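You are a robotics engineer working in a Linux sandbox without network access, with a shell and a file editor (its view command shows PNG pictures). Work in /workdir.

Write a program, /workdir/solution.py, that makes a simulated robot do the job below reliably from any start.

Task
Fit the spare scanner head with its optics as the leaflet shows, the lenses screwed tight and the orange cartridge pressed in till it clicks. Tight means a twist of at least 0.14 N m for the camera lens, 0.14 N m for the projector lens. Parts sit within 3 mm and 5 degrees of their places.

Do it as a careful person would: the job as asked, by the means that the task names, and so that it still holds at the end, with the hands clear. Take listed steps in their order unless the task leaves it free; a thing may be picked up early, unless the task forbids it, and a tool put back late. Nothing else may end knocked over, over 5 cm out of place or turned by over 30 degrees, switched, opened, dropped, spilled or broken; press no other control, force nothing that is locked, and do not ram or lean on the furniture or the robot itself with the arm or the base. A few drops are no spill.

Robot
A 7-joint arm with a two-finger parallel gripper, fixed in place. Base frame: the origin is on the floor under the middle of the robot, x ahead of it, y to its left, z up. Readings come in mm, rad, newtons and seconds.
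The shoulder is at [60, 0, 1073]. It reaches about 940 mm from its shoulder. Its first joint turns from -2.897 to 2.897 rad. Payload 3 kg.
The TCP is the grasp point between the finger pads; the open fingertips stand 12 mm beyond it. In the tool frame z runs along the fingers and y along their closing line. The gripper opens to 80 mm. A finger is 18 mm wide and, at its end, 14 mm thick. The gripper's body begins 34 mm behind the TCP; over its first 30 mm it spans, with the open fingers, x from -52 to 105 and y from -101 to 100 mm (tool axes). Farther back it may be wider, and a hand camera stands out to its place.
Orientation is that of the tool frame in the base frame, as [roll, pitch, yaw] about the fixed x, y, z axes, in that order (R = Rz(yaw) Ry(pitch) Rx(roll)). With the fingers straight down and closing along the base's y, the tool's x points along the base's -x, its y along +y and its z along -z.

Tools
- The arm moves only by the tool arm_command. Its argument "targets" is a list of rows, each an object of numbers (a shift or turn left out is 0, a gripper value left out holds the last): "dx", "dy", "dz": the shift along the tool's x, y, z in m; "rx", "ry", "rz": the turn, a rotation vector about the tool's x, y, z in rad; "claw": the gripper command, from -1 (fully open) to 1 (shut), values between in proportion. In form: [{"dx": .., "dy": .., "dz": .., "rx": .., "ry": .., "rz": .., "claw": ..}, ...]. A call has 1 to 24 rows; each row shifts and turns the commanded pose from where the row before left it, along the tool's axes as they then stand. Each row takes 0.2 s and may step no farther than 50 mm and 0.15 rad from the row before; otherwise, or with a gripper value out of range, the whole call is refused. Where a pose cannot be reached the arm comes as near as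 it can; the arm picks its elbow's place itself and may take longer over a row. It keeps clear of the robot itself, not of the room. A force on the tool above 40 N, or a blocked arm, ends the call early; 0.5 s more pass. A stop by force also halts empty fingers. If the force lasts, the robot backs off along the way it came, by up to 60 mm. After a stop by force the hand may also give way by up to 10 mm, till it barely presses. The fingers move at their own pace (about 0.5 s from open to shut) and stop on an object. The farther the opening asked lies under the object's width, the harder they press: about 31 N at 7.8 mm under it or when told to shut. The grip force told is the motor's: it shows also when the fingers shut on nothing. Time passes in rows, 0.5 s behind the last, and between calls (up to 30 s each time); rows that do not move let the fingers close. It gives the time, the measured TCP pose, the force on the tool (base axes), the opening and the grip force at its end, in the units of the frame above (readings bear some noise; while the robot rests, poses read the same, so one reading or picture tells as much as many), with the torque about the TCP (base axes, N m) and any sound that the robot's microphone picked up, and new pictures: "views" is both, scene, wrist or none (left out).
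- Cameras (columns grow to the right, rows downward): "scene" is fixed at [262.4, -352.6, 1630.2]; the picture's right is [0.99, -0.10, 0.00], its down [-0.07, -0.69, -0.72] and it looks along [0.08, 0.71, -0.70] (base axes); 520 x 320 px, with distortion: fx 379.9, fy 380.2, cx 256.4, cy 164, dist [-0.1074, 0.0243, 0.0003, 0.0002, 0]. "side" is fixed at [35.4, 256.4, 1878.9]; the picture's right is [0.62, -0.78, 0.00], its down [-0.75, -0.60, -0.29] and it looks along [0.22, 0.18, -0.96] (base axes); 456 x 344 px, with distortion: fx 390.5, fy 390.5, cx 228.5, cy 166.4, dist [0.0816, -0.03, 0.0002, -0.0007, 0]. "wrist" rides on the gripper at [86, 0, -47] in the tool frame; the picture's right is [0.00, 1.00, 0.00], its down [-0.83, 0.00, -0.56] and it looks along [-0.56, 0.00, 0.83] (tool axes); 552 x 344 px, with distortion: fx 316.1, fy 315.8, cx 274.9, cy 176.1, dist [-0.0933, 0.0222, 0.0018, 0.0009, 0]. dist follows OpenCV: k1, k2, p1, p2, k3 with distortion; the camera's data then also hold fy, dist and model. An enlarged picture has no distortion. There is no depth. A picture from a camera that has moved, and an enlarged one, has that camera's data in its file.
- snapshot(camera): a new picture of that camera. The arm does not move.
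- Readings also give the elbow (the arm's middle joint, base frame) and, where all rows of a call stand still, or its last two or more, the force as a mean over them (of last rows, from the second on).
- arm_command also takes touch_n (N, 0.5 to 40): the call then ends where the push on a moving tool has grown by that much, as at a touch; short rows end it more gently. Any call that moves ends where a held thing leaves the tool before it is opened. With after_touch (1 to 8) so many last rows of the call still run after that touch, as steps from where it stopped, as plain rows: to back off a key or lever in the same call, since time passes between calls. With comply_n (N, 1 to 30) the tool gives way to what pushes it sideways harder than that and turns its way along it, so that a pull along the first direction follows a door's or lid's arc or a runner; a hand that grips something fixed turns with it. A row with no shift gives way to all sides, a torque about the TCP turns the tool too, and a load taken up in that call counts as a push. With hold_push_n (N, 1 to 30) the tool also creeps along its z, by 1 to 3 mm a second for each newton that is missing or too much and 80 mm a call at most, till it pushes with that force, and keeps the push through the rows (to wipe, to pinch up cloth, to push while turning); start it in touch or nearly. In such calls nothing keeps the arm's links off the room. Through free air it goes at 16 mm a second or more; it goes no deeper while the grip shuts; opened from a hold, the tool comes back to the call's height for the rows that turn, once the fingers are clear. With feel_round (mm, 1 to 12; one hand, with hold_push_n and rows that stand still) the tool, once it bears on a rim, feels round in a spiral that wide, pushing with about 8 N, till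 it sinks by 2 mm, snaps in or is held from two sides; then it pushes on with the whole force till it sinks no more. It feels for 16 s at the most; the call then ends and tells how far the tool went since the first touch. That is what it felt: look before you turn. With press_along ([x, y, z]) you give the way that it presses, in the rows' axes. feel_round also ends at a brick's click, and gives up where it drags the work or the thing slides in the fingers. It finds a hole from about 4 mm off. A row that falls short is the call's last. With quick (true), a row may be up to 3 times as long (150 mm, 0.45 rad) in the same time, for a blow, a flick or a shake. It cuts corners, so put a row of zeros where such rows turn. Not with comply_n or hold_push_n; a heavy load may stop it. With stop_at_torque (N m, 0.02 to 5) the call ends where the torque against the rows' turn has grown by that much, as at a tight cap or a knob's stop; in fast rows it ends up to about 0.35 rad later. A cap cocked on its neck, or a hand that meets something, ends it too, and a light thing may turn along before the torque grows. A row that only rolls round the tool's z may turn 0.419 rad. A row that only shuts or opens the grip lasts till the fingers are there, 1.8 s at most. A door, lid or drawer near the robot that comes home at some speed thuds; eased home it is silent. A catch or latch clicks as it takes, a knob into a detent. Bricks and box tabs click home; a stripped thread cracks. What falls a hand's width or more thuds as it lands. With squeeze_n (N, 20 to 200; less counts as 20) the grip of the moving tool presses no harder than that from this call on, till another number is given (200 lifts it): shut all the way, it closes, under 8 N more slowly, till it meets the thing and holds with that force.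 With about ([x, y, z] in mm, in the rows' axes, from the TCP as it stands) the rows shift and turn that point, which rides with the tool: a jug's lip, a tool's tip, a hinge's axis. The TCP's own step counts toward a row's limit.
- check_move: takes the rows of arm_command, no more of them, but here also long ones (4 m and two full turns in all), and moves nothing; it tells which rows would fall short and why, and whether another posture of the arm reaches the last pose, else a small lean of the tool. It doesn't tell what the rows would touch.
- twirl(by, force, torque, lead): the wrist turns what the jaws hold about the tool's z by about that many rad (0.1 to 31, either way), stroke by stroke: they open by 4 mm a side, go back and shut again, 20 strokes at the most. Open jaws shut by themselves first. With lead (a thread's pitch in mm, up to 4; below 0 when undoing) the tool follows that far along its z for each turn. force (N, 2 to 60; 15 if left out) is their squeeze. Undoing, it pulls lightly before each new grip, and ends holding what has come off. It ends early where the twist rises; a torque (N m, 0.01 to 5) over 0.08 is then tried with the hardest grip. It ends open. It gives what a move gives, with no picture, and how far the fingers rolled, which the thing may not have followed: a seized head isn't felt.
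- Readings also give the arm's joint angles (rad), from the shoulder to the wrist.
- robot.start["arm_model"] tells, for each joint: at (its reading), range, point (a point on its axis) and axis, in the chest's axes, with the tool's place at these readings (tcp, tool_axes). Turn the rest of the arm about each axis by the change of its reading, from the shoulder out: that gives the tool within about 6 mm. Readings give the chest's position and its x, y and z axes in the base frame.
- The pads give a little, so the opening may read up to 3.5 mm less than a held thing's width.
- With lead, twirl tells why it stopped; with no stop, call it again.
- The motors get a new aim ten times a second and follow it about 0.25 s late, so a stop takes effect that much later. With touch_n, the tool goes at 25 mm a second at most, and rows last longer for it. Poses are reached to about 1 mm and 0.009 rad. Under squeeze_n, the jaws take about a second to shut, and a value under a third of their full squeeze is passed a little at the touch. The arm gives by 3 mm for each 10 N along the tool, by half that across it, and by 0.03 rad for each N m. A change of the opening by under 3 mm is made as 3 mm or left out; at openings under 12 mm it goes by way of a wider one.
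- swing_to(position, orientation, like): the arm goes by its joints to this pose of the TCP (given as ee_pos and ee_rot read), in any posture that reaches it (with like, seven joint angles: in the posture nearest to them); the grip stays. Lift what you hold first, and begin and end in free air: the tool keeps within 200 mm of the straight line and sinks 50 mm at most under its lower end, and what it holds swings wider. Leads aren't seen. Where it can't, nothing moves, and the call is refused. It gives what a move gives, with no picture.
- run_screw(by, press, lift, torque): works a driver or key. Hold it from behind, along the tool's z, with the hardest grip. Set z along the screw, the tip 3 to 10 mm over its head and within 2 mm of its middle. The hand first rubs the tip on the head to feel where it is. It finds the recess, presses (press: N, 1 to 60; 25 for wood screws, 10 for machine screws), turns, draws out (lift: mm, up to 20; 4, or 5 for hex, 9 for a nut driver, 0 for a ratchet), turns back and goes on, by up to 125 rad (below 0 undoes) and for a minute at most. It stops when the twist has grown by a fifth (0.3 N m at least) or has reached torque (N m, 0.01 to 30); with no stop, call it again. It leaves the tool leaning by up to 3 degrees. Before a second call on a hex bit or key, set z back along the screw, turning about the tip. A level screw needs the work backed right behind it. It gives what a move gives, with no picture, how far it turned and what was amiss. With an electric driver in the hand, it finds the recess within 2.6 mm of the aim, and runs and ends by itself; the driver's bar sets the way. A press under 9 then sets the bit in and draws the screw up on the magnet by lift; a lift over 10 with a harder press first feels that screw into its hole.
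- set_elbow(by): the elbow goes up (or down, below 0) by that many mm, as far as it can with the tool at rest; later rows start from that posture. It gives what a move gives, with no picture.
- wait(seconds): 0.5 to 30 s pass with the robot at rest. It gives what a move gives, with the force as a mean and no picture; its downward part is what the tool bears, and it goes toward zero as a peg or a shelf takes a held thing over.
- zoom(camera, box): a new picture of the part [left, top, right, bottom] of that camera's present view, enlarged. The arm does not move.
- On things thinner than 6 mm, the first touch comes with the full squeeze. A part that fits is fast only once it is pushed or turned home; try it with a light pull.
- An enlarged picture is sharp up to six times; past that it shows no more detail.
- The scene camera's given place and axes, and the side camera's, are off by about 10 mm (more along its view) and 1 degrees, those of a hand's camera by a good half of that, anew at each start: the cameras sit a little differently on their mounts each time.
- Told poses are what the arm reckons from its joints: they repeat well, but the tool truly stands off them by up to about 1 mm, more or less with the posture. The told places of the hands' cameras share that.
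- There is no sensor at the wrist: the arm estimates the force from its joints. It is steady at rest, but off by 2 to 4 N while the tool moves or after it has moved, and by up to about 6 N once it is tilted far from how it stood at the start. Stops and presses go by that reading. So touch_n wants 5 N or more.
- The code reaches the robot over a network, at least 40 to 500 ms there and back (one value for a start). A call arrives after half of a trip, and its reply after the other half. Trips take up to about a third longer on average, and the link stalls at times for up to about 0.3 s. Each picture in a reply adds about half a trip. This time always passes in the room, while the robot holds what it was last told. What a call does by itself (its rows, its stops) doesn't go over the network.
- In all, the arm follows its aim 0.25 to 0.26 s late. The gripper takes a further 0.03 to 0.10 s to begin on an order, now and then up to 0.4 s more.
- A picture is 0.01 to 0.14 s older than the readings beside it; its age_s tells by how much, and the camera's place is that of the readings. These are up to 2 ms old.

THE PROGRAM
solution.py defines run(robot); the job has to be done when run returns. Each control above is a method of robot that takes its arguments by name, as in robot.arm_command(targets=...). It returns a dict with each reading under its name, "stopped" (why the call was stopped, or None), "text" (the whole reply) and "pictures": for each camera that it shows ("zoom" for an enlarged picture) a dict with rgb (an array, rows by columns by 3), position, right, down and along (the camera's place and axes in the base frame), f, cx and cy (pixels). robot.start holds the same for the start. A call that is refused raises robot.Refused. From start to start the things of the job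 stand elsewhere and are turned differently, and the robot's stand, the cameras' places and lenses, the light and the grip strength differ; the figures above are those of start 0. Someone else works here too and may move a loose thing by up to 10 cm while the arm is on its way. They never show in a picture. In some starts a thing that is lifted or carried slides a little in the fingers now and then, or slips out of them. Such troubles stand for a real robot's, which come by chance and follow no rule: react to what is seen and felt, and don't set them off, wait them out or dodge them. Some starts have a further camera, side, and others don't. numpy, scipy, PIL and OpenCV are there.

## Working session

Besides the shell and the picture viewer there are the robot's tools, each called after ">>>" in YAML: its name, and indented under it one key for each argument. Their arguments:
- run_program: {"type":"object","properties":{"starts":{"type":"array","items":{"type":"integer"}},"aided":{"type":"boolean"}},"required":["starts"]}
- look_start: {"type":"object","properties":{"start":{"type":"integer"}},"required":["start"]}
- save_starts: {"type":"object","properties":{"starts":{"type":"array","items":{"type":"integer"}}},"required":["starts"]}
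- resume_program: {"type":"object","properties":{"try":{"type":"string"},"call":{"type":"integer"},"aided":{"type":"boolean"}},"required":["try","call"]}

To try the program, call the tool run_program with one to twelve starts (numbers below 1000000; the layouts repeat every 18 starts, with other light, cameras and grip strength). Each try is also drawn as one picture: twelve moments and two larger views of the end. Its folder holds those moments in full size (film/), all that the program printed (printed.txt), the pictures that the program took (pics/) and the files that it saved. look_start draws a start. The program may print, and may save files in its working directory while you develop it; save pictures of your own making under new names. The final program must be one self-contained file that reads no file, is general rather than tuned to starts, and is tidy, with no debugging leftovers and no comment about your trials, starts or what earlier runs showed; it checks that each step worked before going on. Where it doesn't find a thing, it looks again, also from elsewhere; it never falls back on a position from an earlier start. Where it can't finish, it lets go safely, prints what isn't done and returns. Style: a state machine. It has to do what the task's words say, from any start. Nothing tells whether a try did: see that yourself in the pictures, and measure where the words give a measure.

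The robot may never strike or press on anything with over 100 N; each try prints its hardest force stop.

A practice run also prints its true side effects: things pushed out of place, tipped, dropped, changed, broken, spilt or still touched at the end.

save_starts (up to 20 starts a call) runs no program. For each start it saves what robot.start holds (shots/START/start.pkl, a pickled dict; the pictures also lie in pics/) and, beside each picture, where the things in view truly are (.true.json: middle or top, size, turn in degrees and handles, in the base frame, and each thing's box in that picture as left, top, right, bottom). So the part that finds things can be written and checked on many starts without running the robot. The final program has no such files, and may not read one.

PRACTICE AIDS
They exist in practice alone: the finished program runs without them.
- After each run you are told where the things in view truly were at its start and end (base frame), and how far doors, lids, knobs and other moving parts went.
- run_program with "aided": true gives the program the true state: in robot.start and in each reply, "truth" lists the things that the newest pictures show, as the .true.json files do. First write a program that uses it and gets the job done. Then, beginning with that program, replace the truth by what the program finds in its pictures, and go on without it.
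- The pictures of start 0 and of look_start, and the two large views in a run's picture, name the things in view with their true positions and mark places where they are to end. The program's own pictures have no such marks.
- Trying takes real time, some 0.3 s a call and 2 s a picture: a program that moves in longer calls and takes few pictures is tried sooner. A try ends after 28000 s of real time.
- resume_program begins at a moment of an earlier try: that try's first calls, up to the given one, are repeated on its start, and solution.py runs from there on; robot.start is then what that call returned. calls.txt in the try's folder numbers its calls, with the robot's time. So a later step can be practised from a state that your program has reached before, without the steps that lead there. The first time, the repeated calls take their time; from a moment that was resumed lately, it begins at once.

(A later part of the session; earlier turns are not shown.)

>>> run_program:
  starts: [20,23,26,27,29,30,31,32,34,36,39,40]
  aided: true

```text
start 20: the program ran to its end; ended at 780 s after 470 calls; force stops 0; side effects: none; picture: runs/016_start20/film.png
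truly, at the start (base frame, mm): blue filter middle [378.0, 682.0, 749.0], turned -11.0 degrees; lens hood middle [682.0, 348.0, 754.0], turned -41.0 degrees; blue filter middle [202.0, 659.0, 749.0], turned -112.0 degrees; lens hood middle [597.0, 301.0, 754.0], turned 20.0 degrees; blue filter middle [367.0, 770.0, 749.0], turned -110.0 degrees; lens hood middle [640.0, 208.0, 754.0], turned -61.0 degrees; yellow lens guard middle [440.0, 397.0, 752.0], turned -46.0 degrees; camera lens middle [284.0, 505.0, 765.0], turned 122.0 degrees; projector lens middle [112.0, 707.0, 765.0], turned 141.0 degrees; camera lens middle [265.0, 730.0, 765.0], turned -2.0 degrees; drying cartridge middle [808.0, 227.0, 751.0], turned 106.0 degrees; spare scanner head middle [484.0, 506.0, 773.0], turned -45.0 degrees; leaflet middle [584.0, 605.0, 958.0], turned -45.0 degrees
truly, at the end (base frame, mm): blue filter middle [467.0, 523.0, 804.0], turned 44.0 degrees; lens hood middle [531.0, 460.0, 839.0], turned -92.0 degrees; blue filter middle [402.0, 587.0, 804.0], turned -103.0 degrees; lens hood middle [402.0, 587.0, 839.0], turned 11.0 degrees; blue filter middle [530.0, 459.0, 804.0], turned -33.0 degrees; lens hood middle [467.0, 523.0, 839.0], turned -60.0 degrees; yellow lens guard middle [467.0, 523.0, 807.0], turned -45.0 degrees; camera lens middle [403.0, 587.0, 820.0], turned -169.0 degrees; projector lens middle [467.0, 523.0, 820.0], turned -150.0 degrees; camera lens middle [530.0, 460.0, 820.0], turned 67.0 degrees; drying cartridge middle [576.0, 414.0, 814.0], turned 154.0 degrees; spare scanner head middle [484.0, 505.0, 773.0], turned -45.0 degrees; leaflet middle [584.0, 605.0, 958.0], turned -45.0 degrees
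The head is fitted.
real 791 cpu 52 07:39:55

start 23: the program ran to its end; ended at 577 s after 349 calls; force stops 0; side effects: none; picture: runs/016_start23/film.png
truly, at the start (base frame, mm): blue filter middle [290.0, 479.0, 749.0], turned 37.0 degrees; lens hood middle [756.0, 136.0, 754.0], turned 110.0 degrees; blue filter middle [367.0, 655.0, 749.0], turned -80.0 degrees; lens hood middle [737.0, 284.0, 754.0], turned 8.0 degrees; blue filter middle [348.0, 426.0, 749.0], turned 22.0 degrees; lens hood middle [824.0, 329.0, 754.0], turned -10.0 degrees; yellow lens guard middle [483.0, 337.0, 752.0], turned -40.0 degrees; camera lens middle [158.0, 686.0, 765.0], turned 37.0 degrees; projector lens middle [403.0, 591.0, 765.0], turned -124.0 degrees; camera lens middle [274.0, 599.0, 765.0], turned -44.0 degrees; drying cartridge middle [598.0, 185.0, 751.0], turned 170.0 degrees; spare scanner head middle [555.0, 435.0, 773.0], turned -45.0 degrees
truly, at the end (base frame, mm): blue filter middle [536.0, 451.0, 804.0], turned 36.0 degrees; lens hood middle [756.0, 136.0, 754.0], turned 110.0 degrees; blue filter middle [598.0, 387.0, 804.0], turned -61.0 degrees; lens hood middle [737.0, 284.0, 754.0], turned 8.0 degrees; blue filter middle [474.0, 515.0, 804.0], turned 58.0 degrees; lens hood middle [824.0, 329.0, 754.0], turned -10.0 degrees; yellow lens guard middle [483.0, 337.0, 752.0], turned -40.0 degrees; camera lens middle [329.0, 492.0, 765.0], turned 107.0 degrees; projector lens middle [536.0, 451.0, 820.0], turned -23.0 degrees; camera lens middle [473.0, 515.0, 820.0], turned 24.0 degrees; drying cartridge middle [598.0, 185.0, 751.0], turned 170.0 degrees; leaflet middle [654.0, 534.0, 958.0], turned -45.0 degrees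; spare scanner head middle [553.0, 433.0, 773.0], turned -46.0 degrees
bring: the arm was stopped: stopped in row 7: the held thing left the tool; the commanded pose is now the measured one
insert: the camera lens does not go in
set_down: the camera lens did not come down on the table
set_down: the camera lens did not come down on the table
set_down: the camera lens did not come down on the table
set_down: the camera lens did not come down on the table
set_down: the camera lens did not come down on the table
set_down: the camera lens did not come down on the table
Not done: camera lens, guard, hood, hood, hood, cartridge
real 657 cpu 66 07:39:27

start 26: the program ran to its end; ended at 823 s after 498 calls; force stops 0; side effects: none; picture: runs/016_start26/film.png
truly, at the start (base frame, mm): blue filter middle [355.0, 712.0, 749.0], turned -19.0 degrees; lens hood middle [592.0, 249.0, 754.0], turned 122.0 degrees; blue filter middle [309.0, 666.0, 749.0], turned -66.0 degrees; lens hood middle [858.0, 272.0, 754.0], turned 141.0 degrees; blue filter middle [279.0, 612.0, 749.0], turned 18.0 degrees; lens hood middle [684.0, 177.0, 754.0], turned -168.0 degrees; yellow lens guard middle [466.0, 383.0, 752.0], turned -42.0 degrees; camera lens middle [303.0, 491.0, 765.0], turned 138.0 degrees; projector lens middle [374.0, 631.0, 765.0], turned 95.0 degrees; camera lens middle [217.0, 700.0, 765.0], turned 106.0 degrees; drying cartridge middle [632.0, 122.0, 751.0], turned 27.0 degrees
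truly, at the end (base frame, mm): blue filter middle [566.0, 425.0, 804.0], turned 50.0 degrees; lens hood middle [438.0, 552.0, 839.0], turned 122.0 degrees; blue filter middle [502.0, 488.0, 804.0], turned -42.0 degrees; lens hood middle [566.0, 425.0, 839.0], turned 142.0 degrees; blue filter middle [438.0, 551.0, 804.0], turned 0.0 degrees; lens hood middle [501.0, 488.0, 839.0], turned -168.0 degrees; yellow lens guard middle [502.0, 488.0, 807.0], turned -45.0 degrees; camera lens middle [438.0, 551.0, 820.0], turned -153.0 degrees; projector lens middle [502.0, 488.0, 820.0], turned 137.0 degrees; camera lens middle [566.0, 424.0, 820.0], turned 174.0 degrees; drying cartridge middle [612.0, 378.0, 814.0], turned 106.0 degrees; spare scanner head middle [520.0, 470.0, 773.0], turned -45.0 degrees; leaflet middle [619.0, 570.0, 958.0], turned -45.0 degrees
The head is fitted.
real 832 cpu 59 07:40:02

start 27: the program ran to its end; ended at 36 s after 42 calls; force stops 0; side effects: none; picture: runs/016_start27/film.png
truly, at the start (base frame, mm): blue filter middle [178.0, 744.0, 749.0], turned 160.0 degrees; lens hood middle [509.0, 270.0, 754.0], turned 137.0 degrees; blue filter middle [224.0, 513.0, 749.0], turned 128.0 degrees; lens hood middle [618.0, 112.0, 754.0], turned -16.0 degrees; blue filter middle [119.0, 680.0, 749.0], turned -76.0 degrees; lens hood middle [640.0, 309.0, 754.0], turned 7.0 degrees; yellow lens guard middle [386.0, 384.0, 752.0], turned -40.0 degrees; camera lens middle [330.0, 749.0, 765.0], turned 63.0 degrees; projector lens middle [272.0, 680.0, 765.0], turned 66.0 degrees; camera lens middle [178.0, 627.0, 765.0], turned -126.0 degrees; drying cartridge middle [540.0, 163.0, 751.0], turned 117.0 degrees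; leaflet middle [548.0, 570.0, 958.0], turned -45.0 degrees; spare scanner head middle [449.0, 470.0, 773.0], turned -45.0 degrees
truly, at the end (base frame, mm): blue filter middle [178.0, 744.0, 749.0], turned 160.0 degrees; lens hood middle [509.0, 270.0, 754.0], turned 137.0 degrees; blue filter middle [224.0, 513.0, 749.0], turned 128.0 degrees; lens hood middle [618.0, 112.0, 754.0], turned -16.0 degrees; blue filter middle [119.0, 680.0, 749.0], turned -76.0 degrees; lens hood middle [640.0, 309.0, 754.0], turned 7.0 degrees; yellow lens guard middle [386.0, 384.0, 752.0], turned -40.0 degrees; camera lens middle [330.0, 749.0, 765.0], turned 63.0 degrees; projector lens middle [272.0, 680.0, 765.0], turned 66.0 degrees; camera lens middle [178.0, 627.0, 765.0], turned -126.0 degrees; drying cartridge middle [540.0, 163.0, 751.0], turned 117.0 degrees; spare scanner head middle [449.0, 470.0, 773.0], turned -45.0 degrees; leaflet middle [548.0, 570.0, 958.0], turned -45.0 degrees
find_head: the mounts are not in sight
find_head: the mounts are not in sight
find_head: the mounts are not in sight
find_head: the mounts are not in sight
find_head: the mounts are not in sight
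find_head: the mounts are not in sight
find_head: the mounts are not in sight
Not done: filter, filter, filter, camera lens, projector lens, camera lens, guard, hood, hood, hood, cartridge
real 52 cpu 8 07:39:22

start 29: the program ran to its end; ended at 514 s after 339 calls; force stops 0; side effects: none; picture: runs/016_start29/film.png
truly, at the start (base frame, mm): blue filter middle [256.0, 612.0, 749.0], turned -159.0 degrees; lens hood middle [627.0, 331.0, 754.0], turned 125.0 degrees; blue filter middle [142.0, 796.0, 749.0], turned 133.0 degrees; lens hood middle [744.0, 340.0, 754.0], turned 77.0 degrees; blue filter middle [203.0, 671.0, 749.0], turned -95.0 degrees; lens hood middle [669.0, 191.0, 754.0], turned -159.0 degrees; yellow lens guard middle [406.0, 327.0, 752.0], turned 132.0 degrees; camera lens middle [358.0, 750.0, 765.0], turned 90.0 degrees; projector lens middle [148.0, 586.0, 765.0], turned -137.0 degrees; camera lens middle [292.0, 463.0, 765.0], turned 6.0 degrees; drying cartridge middle [708.0, 249.0, 751.0], turned -32.0 degrees; leaflet middle [548.0, 570.0, 958.0], turned -45.0 degrees; spare scanner head middle [449.0, 470.0, 773.0], turned -45.0 degrees
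truly, at the end (base frame, mm): blue filter middle [368.0, 551.0, 804.0], turned -78.0 degrees; lens hood middle [627.0, 331.0, 754.0], turned 125.0 degrees; blue filter middle [495.0, 424.0, 804.0], turned 134.0 degrees; lens hood middle [744.0, 340.0, 754.0], turned 77.0 degrees; blue filter middle [431.0, 488.0, 804.0], turned -95.0 degrees; lens hood middle [669.0, 191.0, 754.0], turned -159.0 degrees; yellow lens guard middle [406.0, 327.0, 752.0], turned 132.0 degrees; camera lens middle [383.0, 755.0, 765.0], turned 75.0 degrees; projector lens middle [431.0, 488.0, 820.0], turned -69.0 degrees; camera lens middle [367.0, 551.0, 820.0], turned 74.0 degrees; drying cartridge middle [708.0, 249.0, 751.0], turned -32.0 degrees; leaflet middle [550.0, 570.0, 958.0], turned -45.0 degrees; spare scanner head middle [449.0, 470.0, 773.0], turned -45.0 degrees
take: the fingers did not close on the camera lens
choose: the camera lens cannot be reached
choose: the camera lens cannot be reached
choose: the camera lens cannot be reached
choose: the camera lens cannot be reached
choose: the camera lens cannot be reached
choose: the camera lens cannot be reached
Not done: camera lens, guard, hood, hood, hood, cartridge
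real 562 cpu 78 07:39:31

start 30: the program ran to its end; ended at 676 s after 427 calls; force stops 0; side effects: none; picture: runs/016_start30/film.png
truly, at the start (base frame, mm): blue filter middle [122.0, 586.0, 749.0], turned 161.0 degrees; lens hood middle [530.0, 195.0, 754.0], turned -140.0 degrees; blue filter middle [148.0, 644.0, 749.0], turned 39.0 degrees; lens hood middle [748.0, 145.0, 754.0], turned 24.0 degrees; blue filter middle [203.0, 586.0, 749.0], turned -154.0 degrees; lens hood middle [698.0, 297.0, 754.0], turned 98.0 degrees; yellow lens guard middle [401.0, 351.0, 752.0], turned -44.0 degrees; camera lens middle [296.0, 583.0, 765.0], turned 4.0 degrees; projector lens middle [268.0, 497.0, 765.0], turned -106.0 degrees; camera lens middle [311.0, 721.0, 765.0], turned 122.0 degrees; drying cartridge middle [345.0, 319.0, 751.0], turned 155.0 degrees; leaflet middle [584.0, 534.0, 958.0], turned -45.0 degrees; spare scanner head middle [484.0, 435.0, 773.0], turned -45.0 degrees
truly, at the end (base frame, mm): blue filter middle [402.0, 516.0, 804.0], turned 161.0 degrees; lens hood middle [403.0, 516.0, 839.0], turned -141.0 degrees; blue filter middle [530.0, 389.0, 804.0], turned 39.0 degrees; lens hood middle [466.0, 453.0, 839.0], turned 24.0 degrees; blue filter middle [466.0, 452.0, 804.0], turned -118.0 degrees; lens hood middle [530.0, 389.0, 839.0], turned 20.0 degrees; yellow lens guard middle [467.0, 452.0, 807.0], turned -45.0 degrees; camera lens middle [403.0, 516.0, 820.0], turned 73.0 degrees; projector lens middle [466.0, 452.0, 820.0], turned -37.0 degrees; camera lens middle [530.0, 389.0, 820.0], turned -156.0 degrees; drying cartridge middle [576.0, 343.0, 814.0], turned -160.0 degrees; leaflet middle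 [584.0, 534.0, 958.0], turned -45.0 degrees; spare scanner head middle [484.0, 435.0, 773.0], turned -45.0 degrees
The head is fitted.
real 716 cpu 48 07:39:28

start 31: the program ran to its end; ended at 802 s after 457 calls; force stops 0; side effects: none; picture: runs/016_start31/film.png
truly, at the start (base frame, mm): blue filter middle [349.0, 511.0, 749.0], turned 134.0 degrees; lens hood middle [812.0, 287.0, 754.0], turned -83.0 degrees; blue filter middle [386.0, 572.0, 749.0], turned 106.0 degrees; lens hood middle [726.0, 206.0, 754.0], turned -127.0 degrees; blue filter middle [364.0, 643.0, 749.0], turned 44.0 degrees; lens hood middle [735.0, 103.0, 754.0], turned 141.0 degrees; yellow lens guard middle [472.0, 272.0, 752.0], turned 151.0 degrees; camera lens middle [306.0, 407.0, 765.0], turned 4.0 degrees; projector lens middle [264.0, 531.0, 765.0], turned 17.0 degrees; camera lens middle [145.0, 662.0, 765.0], turned -28.0 degrees; drying cartridge middle [577.0, 132.0, 751.0], turned 153.0 degrees; spare scanner head middle [520.0, 400.0, 773.0], turned -45.0 degrees; leaflet middle [619.0, 499.0, 958.0], turned -45.0 degrees
truly, at the end (base frame, mm): blue filter middle [438.0, 481.0, 804.0], turned -180.0 degrees; lens hood middle [566.0, 354.0, 839.0], turned -93.0 degrees; blue filter middle [502.0, 418.0, 804.0], turned 166.0 degrees; lens hood middle [501.0, 418.0, 839.0], turned -127.0 degrees; blue filter middle [566.0, 354.0, 804.0], turned 54.0 degrees; lens hood middle [438.0, 480.0, 839.0], turned 141.0 degrees; yellow lens guard middle [502.0, 417.0, 807.0], turned 135.0 degrees; camera lens middle [438.0, 481.0, 820.0], turned 78.0 degrees; projector lens middle [502.0, 417.0, 820.0], turned 85.0 degrees; camera lens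 middle [566.0, 354.0, 820.0], turned 36.0 degrees; drying cartridge middle [612.0, 308.0, 814.0], turned 167.0 degrees; leaflet middle [619.0, 499.0, 958.0], turned -45.0 degrees; spare scanner head middle [519.0, 400.0, 773.0], turned -45.0 degrees
The head is fitted.
real 850 cpu 47 07:38:51

start 32: the program ran to its end; ended at 721 s after 452 calls; force stops 0; side effects: none; picture: runs/016_start32/film.png
truly, at the start (base frame, mm): blue filter middle [424.0, 651.0, 749.0], turned 164.0 degrees; lens hood middle [594.0, 212.0, 754.0], turned -100.0 degrees; blue filter middle [391.0, 808.0, 749.0], turned -130.0 degrees; lens hood middle [840.0, 271.0, 754.0], turned -40.0 degrees; blue filter middle [312.0, 701.0, 749.0], turned -41.0 degrees; lens hood middle [649.0, 138.0, 754.0], turned 178.0 degrees; yellow lens guard middle [435.0, 333.0, 752.0], turned -44.0 degrees; camera lens middle [298.0, 567.0, 765.0], turned 98.0 degrees; projector lens middle [265.0, 761.0, 765.0], turned -29.0 degrees; camera lens middle [170.0, 629.0, 765.0], turned 17.0 degrees; drying cartridge middle [520.0, 351.0, 751.0], turned -75.0 degrees; spare scanner head middle [555.0, 435.0, 773.0], turned -45.0 degrees; leaflet middle [654.0, 534.0, 958.0], turned -45.0 degrees
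truly, at the end (base frame, mm): blue filter middle [537.0, 453.0, 804.0], turned -113.0 degrees; lens hood middle [594.0, 212.0, 754.0], turned -100.0 degrees; blue filter middle [600.0, 390.0, 804.0], turned 157.0 degrees; lens hood middle [840.0, 271.0, 754.0], turned -40.0 degrees; blue filter middle [473.0, 517.0, 804.0], turned -74.0 degrees; lens hood middle [649.0, 138.0, 754.0], turned 178.0 degrees; yellow lens guard middle [435.0, 333.0, 752.0], turned -44.0 degrees; camera lens middle [472.0, 517.0, 820.0], turned 166.0 degrees; projector lens middle [536.0, 453.0, 821.0], turned -11.0 degrees; camera lens middle [170.0, 629.0, 765.0], turned 17.0 degrees; drying cartridge middle [520.0, 351.0, 751.0], turned -75.0 degrees; leaflet middle [654.0, 534.0, 958.0], turned -45.0 degrees; spare scanner head middle [554.0, 436.0, 773.0], turned -45.0 degrees
screw: the projector lens is not on its mount
survey: no projector lens is to be seen
survey: no projector lens is to be seen
survey: no projector lens is to be seen
survey: no projector lens is to be seen
survey: no projector lens is to be seen
survey: no projector lens is to be seen
Not done: projector lens, camera lens, guard, hood, hood, hood, cartridge
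real 760 cpu 118 07:38:51

start 34: the program ran to its end; ended at 686 s after 477 calls; force stops 0; side effects: none; picture: runs/016_start34/film.png
truly, at the start (base frame, mm): blue filter middle [229.0, -294.0, 749.0], turned 135.0 degrees; lens hood middle [208.0, -599.0, 754.0], turned -129.0 degrees; blue filter middle [407.0, -213.0, 749.0], turned -102.0 degrees; lens hood middle [140.0, -473.0, 754.0], turned -169.0 degrees; blue filter middle [494.0, -185.0, 749.0], turned 26.0 degrees; lens hood middle [179.0, -781.0, 754.0], turned -4.0 degrees; yellow lens guard middle [285.0, -336.0, 752.0], turned -140.0 degrees; camera lens middle [544.0, -233.0, 765.0], turned -121.0 degrees; projector lens middle [678.0, -248.0, 765.0], turned 120.0 degrees; camera lens middle [674.0, -96.0, 765.0], turned 125.0 degrees; drying cartridge middle [263.0, -660.0, 751.0], turned 129.0 degrees; spare scanner head middle [364.0, -414.0, 773.0], turned -135.0 degrees; leaflet middle [464.0, -513.0, 958.0], turned -135.0 degrees
truly, at the end (base frame, mm): blue filter middle [445.0, -332.0, 804.0], turned 135.0 degrees; lens hood middle [382.0, -395.0, 839.0], turned 176.0 degrees; blue filter middle [382.0, -396.0, 804.0], turned -102.0 degrees; lens hood middle [445.0, -333.0, 839.0], turned -169.0 degrees; blue filter middle [318.0, -460.0, 804.0], turned 31.0 degrees; lens hood middle [319.0, -460.0, 839.0], turned -1.0 degrees; yellow lens guard middle [381.0, -396.0, 807.0], turned -135.0 degrees; camera lens middle [445.0, -332.0, 820.0], turned -52.0 degrees; projector lens middle [382.0, -396.0, 820.0], turned -171.0 degrees; camera lens middle [318.0, -460.0, 820.0], turned -165.0 degrees; drying cartridge middle [125.0, -516.0, 759.0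], turned -92.0 degrees; spare scanner head middle [364.0, -413.0, 773.0], turned -135.0 degrees; leaflet middle [483.0, -499.0, 958.0], turned -135.0 degrees
set_down: the arm was stopped: stopped in row 11: the arm was blocked (forearm on something outside); the commanded pose is now the measured one
set_down: the arm was stopped: stopped in row 2: the arm was blocked (forearm on something outside); the commanded pose is now the measured one
set_down: the cartridge did not come down on the table
set_down: the cartridge did not come down on the table
set_down: the cartridge did not come down on the table
set_down: the cartridge did not come down on the table
set_down: the cartridge did not come down on the table
Not done: cartridge
real 751 cpu 47 07:40:03

start 36: the program ran to its end; ended at 542 s after 336 calls; force stops 0; side effects: none; picture: runs/016_start36/film.png
truly, at the start (base frame, mm): blue filter middle [98.0, 796.0, 749.0], turned 40.0 degrees; lens hood middle [672.0, 114.0, 754.0], turned 137.0 degrees; blue filter middle [185.0, 694.0, 749.0], turned -174.0 degrees; lens hood middle [681.0, 220.0, 754.0], turned 163.0 degrees; blue filter middle [69.0, 646.0, 749.0], turned -105.0 degrees; lens hood middle [592.0, 261.0, 754.0], turned -145.0 degrees; yellow lens guard middle [356.0, 259.0, 752.0], turned -34.0 degrees; camera lens middle [134.0, 463.0, 765.0], turned 73.0 degrees; projector lens middle [208.0, 619.0, 765.0], turned -10.0 degrees; camera lens middle [93.0, 568.0, 765.0], turned -152.0 degrees; drying cartridge middle [500.0, 122.0, 751.0], turned -119.0 degrees; leaflet middle [478.0, 499.0, 958.0], turned -45.0 degrees; spare scanner head middle [378.0, 400.0, 773.0], turned -45.0 degrees
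truly, at the end (base frame, mm): blue filter middle [394.0, 357.0, 804.0], turned 51.0 degrees; lens hood middle [672.0, 114.0, 754.0], turned 137.0 degrees; blue filter middle [316.0, 403.0, 804.0], turned -165.0 degrees; lens hood middle [681.0, 220.0, 754.0], turned 163.0 degrees; blue filter middle [240.0, 449.0, 804.0], turned -89.0 degrees; lens hood middle [592.0, 261.0, 754.0], turned -145.0 degrees; yellow lens guard middle [356.0, 259.0, 752.0], turned -34.0 degrees; camera lens middle [239.0, 449.0, 823.0], turned 126.0 degrees; projector lens middle [208.0, 619.0, 765.0], turned -10.0 degrees; camera lens middle [315.0, 565.0, 765.0], turned -2.0 degrees; drying cartridge middle [500.0, 122.0, 751.0], turned -119.0 degrees; spare scanner head middle [338.0, 390.0, 773.0], turned -31.0 degrees; leaflet middle [478.0, 499.0, 958.0], turned -45.0 degrees
insert: the camera lens does not go in
set_down: the arm was stopped: stopped in row 4: the held thing left the tool; the commanded pose is now the measured one
screw: the camera lens is not on its mount
survey: no camera lens is to be seen
survey: no camera lens is to be seen
survey: no camera lens is to be seen
survey: no camera lens is to be seen
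Not done: camera lens, projector lens, camera lens, guard, hood, hood, hood, cartridge
real 598 cpu 103 07:40:05

start 39: the program ran to its end; ended at 762 s after 614 calls; force stops 0; side effects: none; picture: runs/016_start39/film.png
truly, at the start (base frame, mm): blue filter middle [678.0, 237.0, 749.0], turned -121.0 degrees; lens hood middle [472.0, -375.0, 754.0], turned -115.0 degrees; blue filter middle [516.0, 402.0, 749.0], turned 135.0 degrees; lens hood middle [445.0, -248.0, 754.0], turned 39.0 degrees; blue filter middle [552.0, 297.0, 749.0], turned 169.0 degrees; lens hood middle [567.0, -300.0, 754.0], turned 94.0 degrees; yellow lens guard middle [426.0, -21.0, 752.0], turned -81.0 degrees; camera lens middle [388.0, 325.0, 765.0], turned -132.0 degrees; projector lens middle [460.0, 196.0, 765.0], turned -118.0 degrees; camera lens middle [444.0, 420.0, 765.0], turned 132.0 degrees; drying cartridge middle [647.0, -320.0, 751.0], turned -65.0 degrees
truly, at the end (base frame, mm): blue filter middle [550.0, -100.0, 804.0], turned -130.0 degrees; lens hood middle [549.0, -10.0, 839.0], turned -115.0 degrees; blue filter middle [550.0, -10.0, 804.0], turned 135.0 degrees; lens hood middle [550.0, 80.0, 839.0], turned 39.0 degrees; blue filter middle [550.0, 80.0, 804.0], turned 170.0 degrees; lens hood middle [550.0, -100.0, 839.0], turned 62.0 degrees; yellow lens guard middle [550.0, -11.0, 807.0], turned -90.0 degrees; camera lens middle [550.0, 80.0, 820.0], turned -64.0 degrees; projector lens middle [550.0, -10.0, 820.0], turned -49.0 degrees; camera lens middle [550.0, -100.0, 820.0], turned -160.0 degrees; drying cartridge middle [647.0, -320.0, 751.0], turned -65.0 degrees; leaflet middle [691.0, -35.0, 958.0], turned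 -90.0 degrees; spare scanner head middle [550.0, -35.0, 773.0], turned -90.0 degrees
inspect: the hood is not in its seat
survey: no hood is to be seen
survey: no hood is to be seen
survey: no hood is to be seen
survey: no hood is to be seen
survey: no hood is to be seen
survey: no hood is to be seen
Not done: hood, cartridge
real 826 cpu 63 07:38:51

start 40: the program ran to its end; ended at 819 s after 551 calls; force stops 1, the hardest at 40 N; side effects: none; picture: runs/016_start40/film.png
truly, at the start (base frame, mm): blue filter middle [96.0, 702.0, 749.0], turned -145.0 degrees; lens hood middle [553.0, 277.0, 754.0], turned 32.0 degrees; blue filter middle [93.0, 422.0, 749.0], turned -127.0 degrees; lens hood middle [639.0, 169.0, 754.0], turned 105.0 degrees; blue filter middle [112.0, 483.0, 749.0], turned -15.0 degrees; lens hood middle [511.0, 149.0, 754.0], turned -32.0 degrees; yellow lens guard middle [272.0, 360.0, 752.0], turned -43.0 degrees; camera lens middle [144.0, 546.0, 765.0], turned -164.0 degrees; projector lens middle [6.0, 741.0, 765.0], turned 114.0 degrees; camera lens middle [68.0, 623.0, 765.0], turned 74.0 degrees; drying cartridge middle [441.0, 231.0, 751.0], turned -150.0 degrees; leaflet middle [442.0, 534.0, 958.0], turned -45.0 degrees; spare scanner head middle [343.0, 435.0, 773.0], turned -45.0 degrees
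truly, at the end (base frame, mm): blue filter middle [386.0, 388.0, 804.0], turned -131.0 degrees; lens hood middle [324.0, 453.0, 839.0], turned -9.0 degrees; blue filter middle [262.0, 517.0, 804.0], turned -128.0 degrees; lens hood middle [386.0, 388.0, 839.0], turned 108.0 degrees; blue filter middle [324.0, 452.0, 804.0], turned -14.0 degrees; lens hood middle [261.0, 517.0, 839.0], turned -32.0 degrees; yellow lens guard middle [324.0, 453.0, 807.0], turned -46.0 degrees; camera lens middle [262.0, 517.0, 820.0], turned -97.0 degrees; projector lens middle [324.0, 452.0, 820.0], turned -176.0 degrees; camera lens middle [386.0, 387.0, 820.0], turned -142.0 degrees; drying cartridge middle [431.0, 340.0, 814.0], turned 177.0 degrees; leaflet middle [443.0, 535.0, 958.0], turned -45.0 degrees; spare scanner head middle [341.0, 434.0, 773.0], turned -46.0 degrees
insert: the camera lens does not go in
take: the arm was stopped: stopped in row 2: the held thing left the tool; the commanded pose is now the measured one
take: the fingers did not close on the cartridge
take: the fingers did not close on the cartridge
The head is fitted.
real 964 cpu 67 07:38:51
```

```bash
cd /workdir && grep -n "does not go in" -B48 -A50 runs/016_start36/trace.txt | cut -c1-260 | head -120
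```

```text
185-  #118 t180 n7 [-127.1 216.6 148.6 | 0.003 0.002 -0.002] F[1.0, 0.7, 1.3] Tz-0.07 w54.1 q7 0.65   
186-  #119 t182 n1 [-127.9 217.4 138.3 | 0.003 0.002 -0.002] F[1.2, -0.7, -0.5] Tz0.12 w54.1 q7 0.66   
187-== sight step 3 cpu 27
188-  #120 t183 n1 [-127.8 217.3 138.3 | 0.003 0.002 -0.002] F[1.2, -0.8, -0.5] Tz0.12 w54.1 q7 0.66 {'views': 'wrist'}  
189-      truth camera lens [-127.5  217.9   24.8] 0 
190-   track True 0.77 [ 0.36 -0.5   0.  ]
191-  #121 t186 n2 [-126.5 217.5 79.5 | 0.003 0.003 -0.002] F[1.3, 0.1, 0.0] Tz0.01 w54.1 q7 0.70   
192-  #122 t187 n1 [-126.7 217.3 79.7 | 0.003 0.002 -0.002] F[1.5, 0.1, -0.1] Tz0.01 w54.1 q7 0.70 {'views': 'wrist'}  
193-      truth camera lens [-127.5  217.9   24.8] 0 
194-   track False 0.59 [-0.12  0.41  0.  ]
195-  #123 t188 n2 [-127.4 217.3 138.9 | -0.006 -0.004 0.002] F[3.1, 0.7, -2.1] Tz0.0 w54.1 q7 0.67   
196-  #124 t189 n1 [-127.4 217.5 138.6 | -0.004 -0.002 0.004] F[3.1, 0.8, -2.0] Tz0.01 w54.1 q7 0.67 {'views': 'wrist'}  
197-      truth camera lens [-127.5  217.9   24.8] 0 
198-   target camera lens [-127.14  217.2    25.  ] [0. 0. 1.] fit [-127.14  217.2    43.5     0.      0.      0.  ] 38 16
199-== choose step 3 cpu 31
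200-  #125 check every row is in reach
201-  #126 t193 n1 [-127.4 217.5 138.6 | -0.004 -0.002 0.004] F[3.2, 0.6, -1.8] Tz-0.01 w54.1 q7 0.67   
202-  #127 t194 n1 [-127.4 217.5 138.6 | -0.004 -0.002 0.004] F[3.1, 0.7, -1.8] Tz-0.01 w54.1 q7 0.67   
203-== sight step 3 cpu 33
204-  #128 t195 n1 [-127.4 217.5 138.6 | -0.004 -0.002 0.004] F[3.2, 0.7, -1.9] Tz-0.01 w54.1 q7 0.67 {'views': 'wrist'}  
205-      truth camera lens [-127.5  217.9   24.8] 0 
206-   track True 0.75 [ 0.4  -0.06  0.  ]
207-  #129 t198 n2 [-127.1 218.2 79.4 | -0.004 -0.002 0.004] F[2.1, 2.4, 0.2] Tz0.08 w54.1 q7 0.73   
208-  #130 t199 n1 [-127.4 217.9 79.6 | -0.004 -0.002 0.004] F[2.0, 2.4, 0.1] Tz0.08 w54.1 q7 0.73 {'views': 'wrist'}  
209-      truth camera lens [-127.5  217.9   24.8] 0 
210-   track True 0.65 [-0.92  0.4   0.  ]
211-   target camera lens [-127.94  217.8    25.  ] [0. 0. 1.] fit [-127.94  217.8    43.5     0.      0.      0.  ] 38 16
212-== take step 3 cpu 34
213-  #131 t202 n10 [-128.0 217.5 43.3 | 0.005 0.005 -0.004] F[2.7, -0.9, 0.7] Tz0.08 w54.1 q7 0.74 {'touch_n': 8}  
214-  #132 t204 n1 [-128.1 217.6 43.3 | 0.005 0.005 -0.004] F[2.0, -0.9, 0.8] Tz0.05 w37.4 q7 0.74   
215-  #133 t205 n2 [-128.7 217.1 83.4 | 0.005 0.005 -0.004] F[1.0, 1.5, -1.8] Tz0.08 w37.4 q7 0.70   
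216-   held [-0.14  0.   18.27] [-0.  0. -1.]
217-== bring step 3 cpu 34
218-  #134 check every row is in reach
219-  #135 t206 n1 [-128.3 217.0 122.5 | 0.005 0.005 -0.004] F[1.9, 0.5, -2.7] Tz0.02 w37.4 q7 0.66   
220-  #136 t208 n9 [-0.0 114.8 122.2 | 1.192 -0.004 -0.001] F[1.0, 1.6, -2.3] Tz-0.04 w36.9 q7 -0.76   
221-  #137 t209 n1 [-0.1 114.9 122.6 | 1.192 -0.002 -0.001] F[1.5, 1.1, -1.1] Tz0.04 w36.9 q7 -0.76 {'views': 'wrist'}  
222-      truth camera lens [ -0.4 115.8  98.8] 1 in tool [-0.66  0.62 23.77]
223-   goal [ -0.05 114.87 101.27   1.2    0.     0.  ]
224-== insert step 3 cpu 34
225-  #138 t212 n7 [-0.1 114.4 107.5 | 1.202 0.000 -0.001] F[2.7, 0.0, 0.4] Tz0.08 w36.9 q7 -0.77 {'touch_n': 8} row 6: the force on the tool changed by as much as was asked; th 
226-  #139 t228 n3 [-1.3 114.6 107.3 | 1.191 -0.007 -0.000] F[3.0, 0.5, 1.0] Tz0.1 w36.9 q7 -0.76 {'hold_push_n': 12, 'feel_round': 3} row 3: it sank and bears again, or is held from two sides; the c ['the tool went since the first touch: [-1.0, -0.7, 0.0]']
227-  #140 t229 n3 [-1.3 114.6 107.3 | 1.191 -0.007 -0.000] F[2.8, 0.4, 1.0] Tz0.1 w36.9 q7 -0.76 {'touch_n': 8} row 3: the force on the tool changed by as much as was asked; th 
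228-  #141 t246 n3 [-4.4 114.4 107.0 | 1.202 -0.014 -0.002] F[-3.3, -2.0, 5.3] Tz0.06 w36.9 q7 -0.77 {'hold_push_n': 12, 'feel_round': 3}  ['the tool went since the first touch: [-2.2, -2.4, 0.0]']
229-  #142 t248 n3 [-4.5 114.5 107.0 | 1.195 -0.011 -0.002] F[1.4, 0.8, 0.2] Tz0.0 w36.9 q7 -0.76 {'touch_n': 8} row 3: the force on the tool changed by as much as was asked; th 
230-  #143 t254 n3 [-4.5 114.5 107.0 | 1.213 -0.009 0.001] F[0.7, 0.9, 0.5] Tz0.06 w36.9 q7 -0.77 {'hold_push_n': 12, 'feel_round': 3} row 3: it sank and bears again, or is held from two sides; the c ['the tool went since the first touch: [0.0, -0.1, 0.0]']
231-  #144 t256 n3 [-4.5 114.5 107.0 | 1.207 -0.009 0.001] F[0.8, -0.7, 0.6] Tz-0.01 w36.9 q7 -0.76 {'touch_n': 8} row 3: the force on the tool changed by as much as was asked; th 
232-  #145 t266 n3 [-4.5 114.5 106.9 | 1.180 -0.011 -0.002] F[1.4, 0.5, 0.9] Tz0.06 w36.9 q7 -0.73 {'hold_push_n': 12, 'feel_round': 3} row 3: it sank and bears again, or is held from two sides; the c ['the tool went since the first touch: [0.0, 0.0, 0.0]']
233:   !! Setback('the camera lens does not go in')
234-== recover step 3 cpu 34
235-  #146 t267 n3 [-8.0 110.3 163.1 | 1.179 -0.005 -0.021] F[3.7, -4.8, -21.0] Tz0.01 w37.3 q7 -0.80   
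236-== set_down step 3 cpu 34
237-  #147 check every row is in reach
238-  #148 t269 n4 [-88.3 120.4 167.1 | 0.640 -0.005 0.004] F[2.2, 0.8, 0.0] Tz0.15 w0.0 q7 -0.23  row 4: the held thing left the tool; the commanded pose is now t 
239-   !! Setback('the arm was stopped: stopped in row 4: the held thing left the tool; the commanded pose is now the measured one')
240-== recover step 3 cpu 35
241-  #149 t271 n1 [-88.2 120.4 167.0 | 0.640 -0.005 0.004] F[2.5, 0.5, 0.3] Tz0.14 w54.0 q7 -0.23   
242-== survey step 3 cpu 35
243-  #150 check every row is in reach
244-  #151 t272 n3 [-88.1 120.7 270.2 | 0.640 -0.005 0.004] F[1.2, 0.0, -0.7] Tz0.09 w54.0 q7 -0.31   
245-  #152 t276 n10 [-104.7 -299.9 270.1 | 0.000 0.150 -0.002] F[0.7, 2.4, 0.7] Tz0.05 w54.0 q7 -0.47   
246-  #153 t277 n1 [-105.6 -300.5 270.1 | 0.000 0.150 -0.002] F[1.8, 0.3, -1.1] Tz0.04 w54.0 q7 -0.47 {'views': 'wrist'}  
247-      truth camera lens [-82.1 321.   24.8] 0 
248-  #154 check every row is in reach
249-  #155 t283 n7 [-106.0 0.6 269.5 | 0.000 0.150 -0.002] F[-0.4, -0.3, -0.9] Tz0.03 w54.0 q7 0.05   
250-  #156 t284 n1 [-105.5 0.3 269.5 | 0.000 0.150 -0.001] F[0.4, 0.1, -0.3] Tz0.08 w54.0 q7 0.05   
251-  #157 t284 n1 [-105.5 0.3 269.5 | 0.000 0.150 -0.001] F[0.4, 0.0, -0.4] Tz0.08 w54.0 q7 0.05 {'views': 'wrist'}  
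252-      truth camera lens [-82.1 321.   24.8] 0 
253-  #158 check every row is in reach
254-  #159 t288 n1 [-105.2 0.1 270.7 | 0.000 0.150 -0.001] F[1.3, 0.5, -0.6] Tz0.14 w54.0 q7 0.05   
255-  #160 t291 n7 [-104.6 298.6 269.8 | 0.000 0.150 -0.001] F[0.9, 0.9, -1.9] Tz0.13 w54.0 q7 0.69   
256-  #161 t293 n1 [-104.6 300.0 269.9 | 0.000 0.150 -0.001] F[1.8, 0.5, 0.3] Tz0.02 w54.0 q7 0.69 {'views': 'wrist'}  
257-      truth camera lens [-82.1 321.   24.8] 0 
258-   loose [('came', -82, 321), ('proj', 36, 276), ('hood', 52, -249), ('hood', 86, -340), ('cart', -110, -282), ('guar', -115, -84), ('hood', 5, -411)]
259-== choose step 3 cpu 42
260-  #162 check every row is in reach
261-  #163 t297 n2 [-81.6 321.3 269.6 | -0.003 0.000 -0.002] F[1.6, 1.3, -0.2] Tz0.02 w54.0 q7 0.81   
262-  #164 t298 n3 [-81.4 321.1 138.8 | -0.003 0.000 -0.002] F[0.6, 1.6, 1.6] Tz0.19 w54.0 q7 0.93   
263-== sight step 3 cpu 43
264-  #165 t299 n1 [-81.8 320.8 138.4 | -0.003 -0.001 -0.002] F[0.9, 0.1, 1.7] Tz0.1 w54.0 q7 0.93 {'views': 'wrist'}  
265-      truth camera lens [-82.1 321.   24.8] 0 
266-   track True 0.76 [-0.2   0.01  0.  ]
267-  #166 t302 n2 [-81.7 320.4 79.0 | -0.003 0.000 -0.002] F[1.4, -1.4, 0.0] Tz0.12 w54.0 q7 0.99   
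268-  #167 t303 n1 [-82.0 320.3 79.2 | -0.003 -0.001 -0.002] F[1.9, -2.1, -0.3] Tz0.08 w54.0 q7 0.99 {'views': 'wrist'}  
269-      truth camera lens [-82.1 321.   24.8] 0 
270-   track True 0.76 [0.7  0.05 0.  ]
271-   target camera lens [-81.54 321.17  25.  ] [0. 0. 1.] fit [-81.54 321.17  43.5    0.     0.     0.  ] 38 16
272-== take step 3 cpu 45
273-  #168 t306 n9 [-81.0 320.8 43.6 | 0.003 0.000 0.008] F[1.4, -0.1, 0.3] Tz0.07 w54.0 q7 1.02 {'touch_n': 8}  
274-  #169 t307 n1 [-81.1 320.7 43.6 | 0.003 0.000 0.008] F[1.2, -1.0, -0.8] Tz0.07 w37.3 q7 1.02   
275-  #170 t308 n2 [-81.9 319.9 82.9 | 0.003 0.002 0.009] F[0.8, -0.4, -2.5] Tz-0.07 w37.3 q7 0.98   
276-   held [ 0.39  0.   18.57] [-0.  0. -1.]
277-== bring step 3 cpu 45
278-  #171 check every row is in reach
279-  #172 t310 n1 [-81.5 321.0 122.6 | 0.003 0.000 0.008] F[0.2, -0.2, -1.8] Tz-0.05 w37.3 q7 0.94   
280-  #173 t312 n9 [0.3 115.3 122.8 | 1.193 -0.003 0.001] F[0.1, 2.0, -1.5] Tz-0.09 w37.3 q7 -0.60   
281-  #174 t313 n1 [0.4 115.4 122.2 | 1.200 -0.004 0.002] F[2.1, 0.8, 0.2] Tz0.01 w37.3 q7 -0.61 {'views': 'wrist'}  
282-      truth camera lens [ -0.4 114.4 103.8] 0 in tool [ 1.31  0.43 18.37]
283-   goal [  0.14 115.36 101.57   1.2    0.     0.  ]
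```

View /workdir/runs/016_start36/film.png

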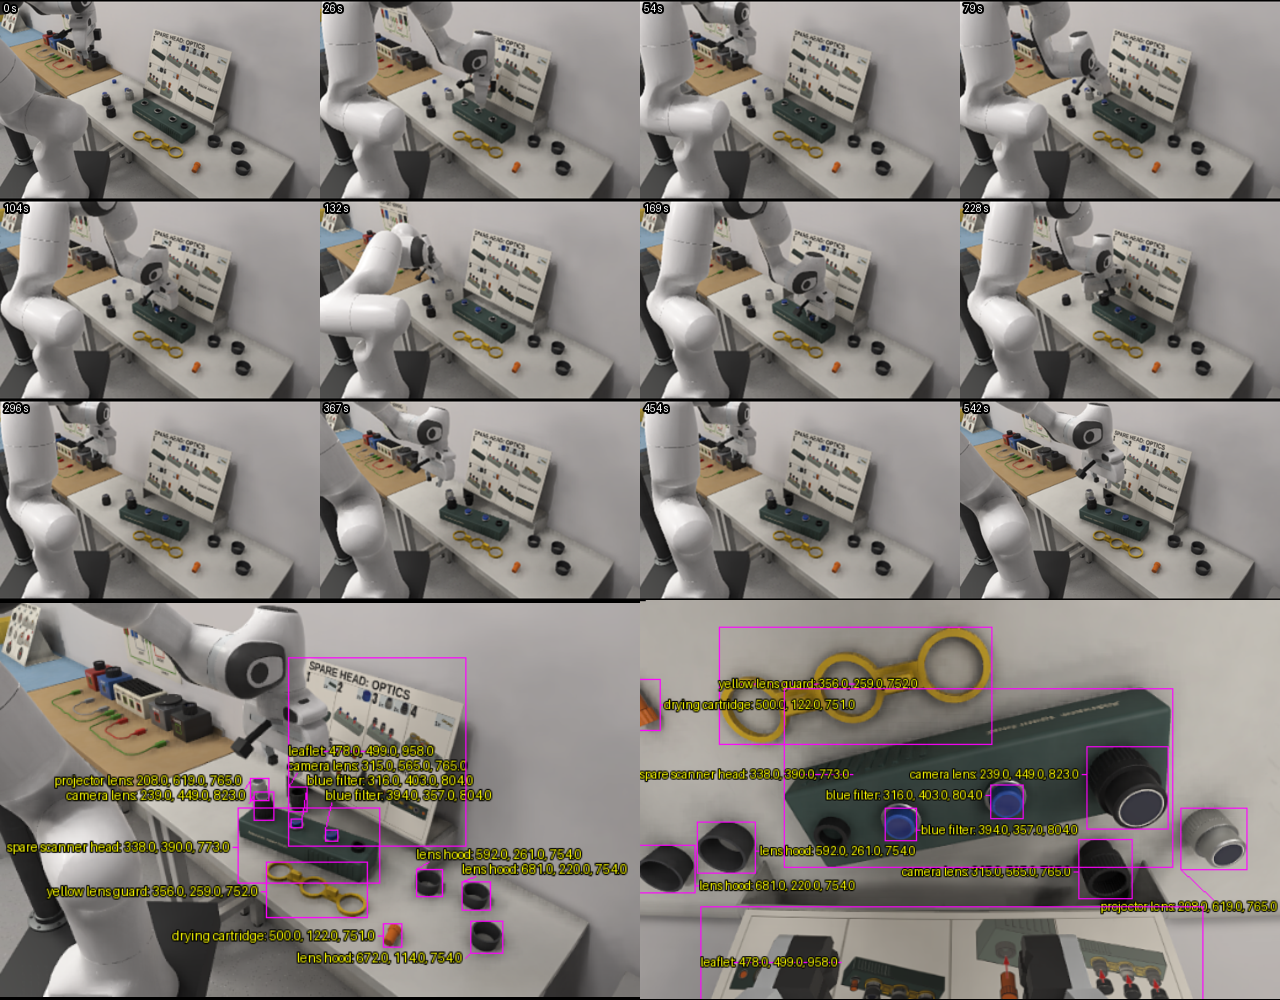

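```bash
cd /workdir && cat slides.py; python3 slides.py runs/014* runs/015* runs/016* 2>&1 | cut -c1-200
```

```text
from off import *
for run in sys.argv[1:]:
    L=load(run); out=[]
    for e in L:
        if e['held'] and e['state'] not in ('take',):
            T=tool_of(e); k=KINDS[e['held'][0]]; exp=T@e['held'][1]
            tr=[(apply(inv(e['bench']),t['centre']),t) for t in e['reply'].get('truth',[]) if k.name.split()[0] in t['name']]
            if not tr: continue
            c,t=min(tr,key=lambda x:norm(x[0]-exp[:3,3])); d=(c-exp[:3,3])@T[:3,:3]; dt=t['tilt']-np.degrees(np.arccos(exp[2,2]))
            if norm(d)>2.2 or abs(dt)>3: out.append(f"#{e['n']} {e['state']} {k.name[:4]} d{d.round(1)} dtilt{dt:.0f}")
    print(run,*out,sep=' | ')
Traceback (most recent call last):
  File "/workdir/slides.py", line 3, in <module>
    L=load(run); out=[]
  File "/workdir/off.py", line 4, in load
    def load(run): return pickle.load(open(glob.glob(f'/workdir/runs/{run}*/log.pkl')[0] if not run[-1].isdigit() or '_' not in run else f'/workdir/runs/{run}/log.pkl','rb'))
                                      ~~~~^^^^^^^^^^^^^^^^^^^^^^^^^^^^^^^^^^^^^^^^^^^^^^^^^^^^^^^^^^^^^^^^^^^^^^^^^^^^^^^^^^^^^^^^^^^^^^^^^^^^^^^^^^^^^^^^^^^^^^^^^^^^^^^^^^^
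FileNotFoundError: [Errno 2] No such file or directory: '/workdir/runs/runs/014_start0/log.pkl'
```

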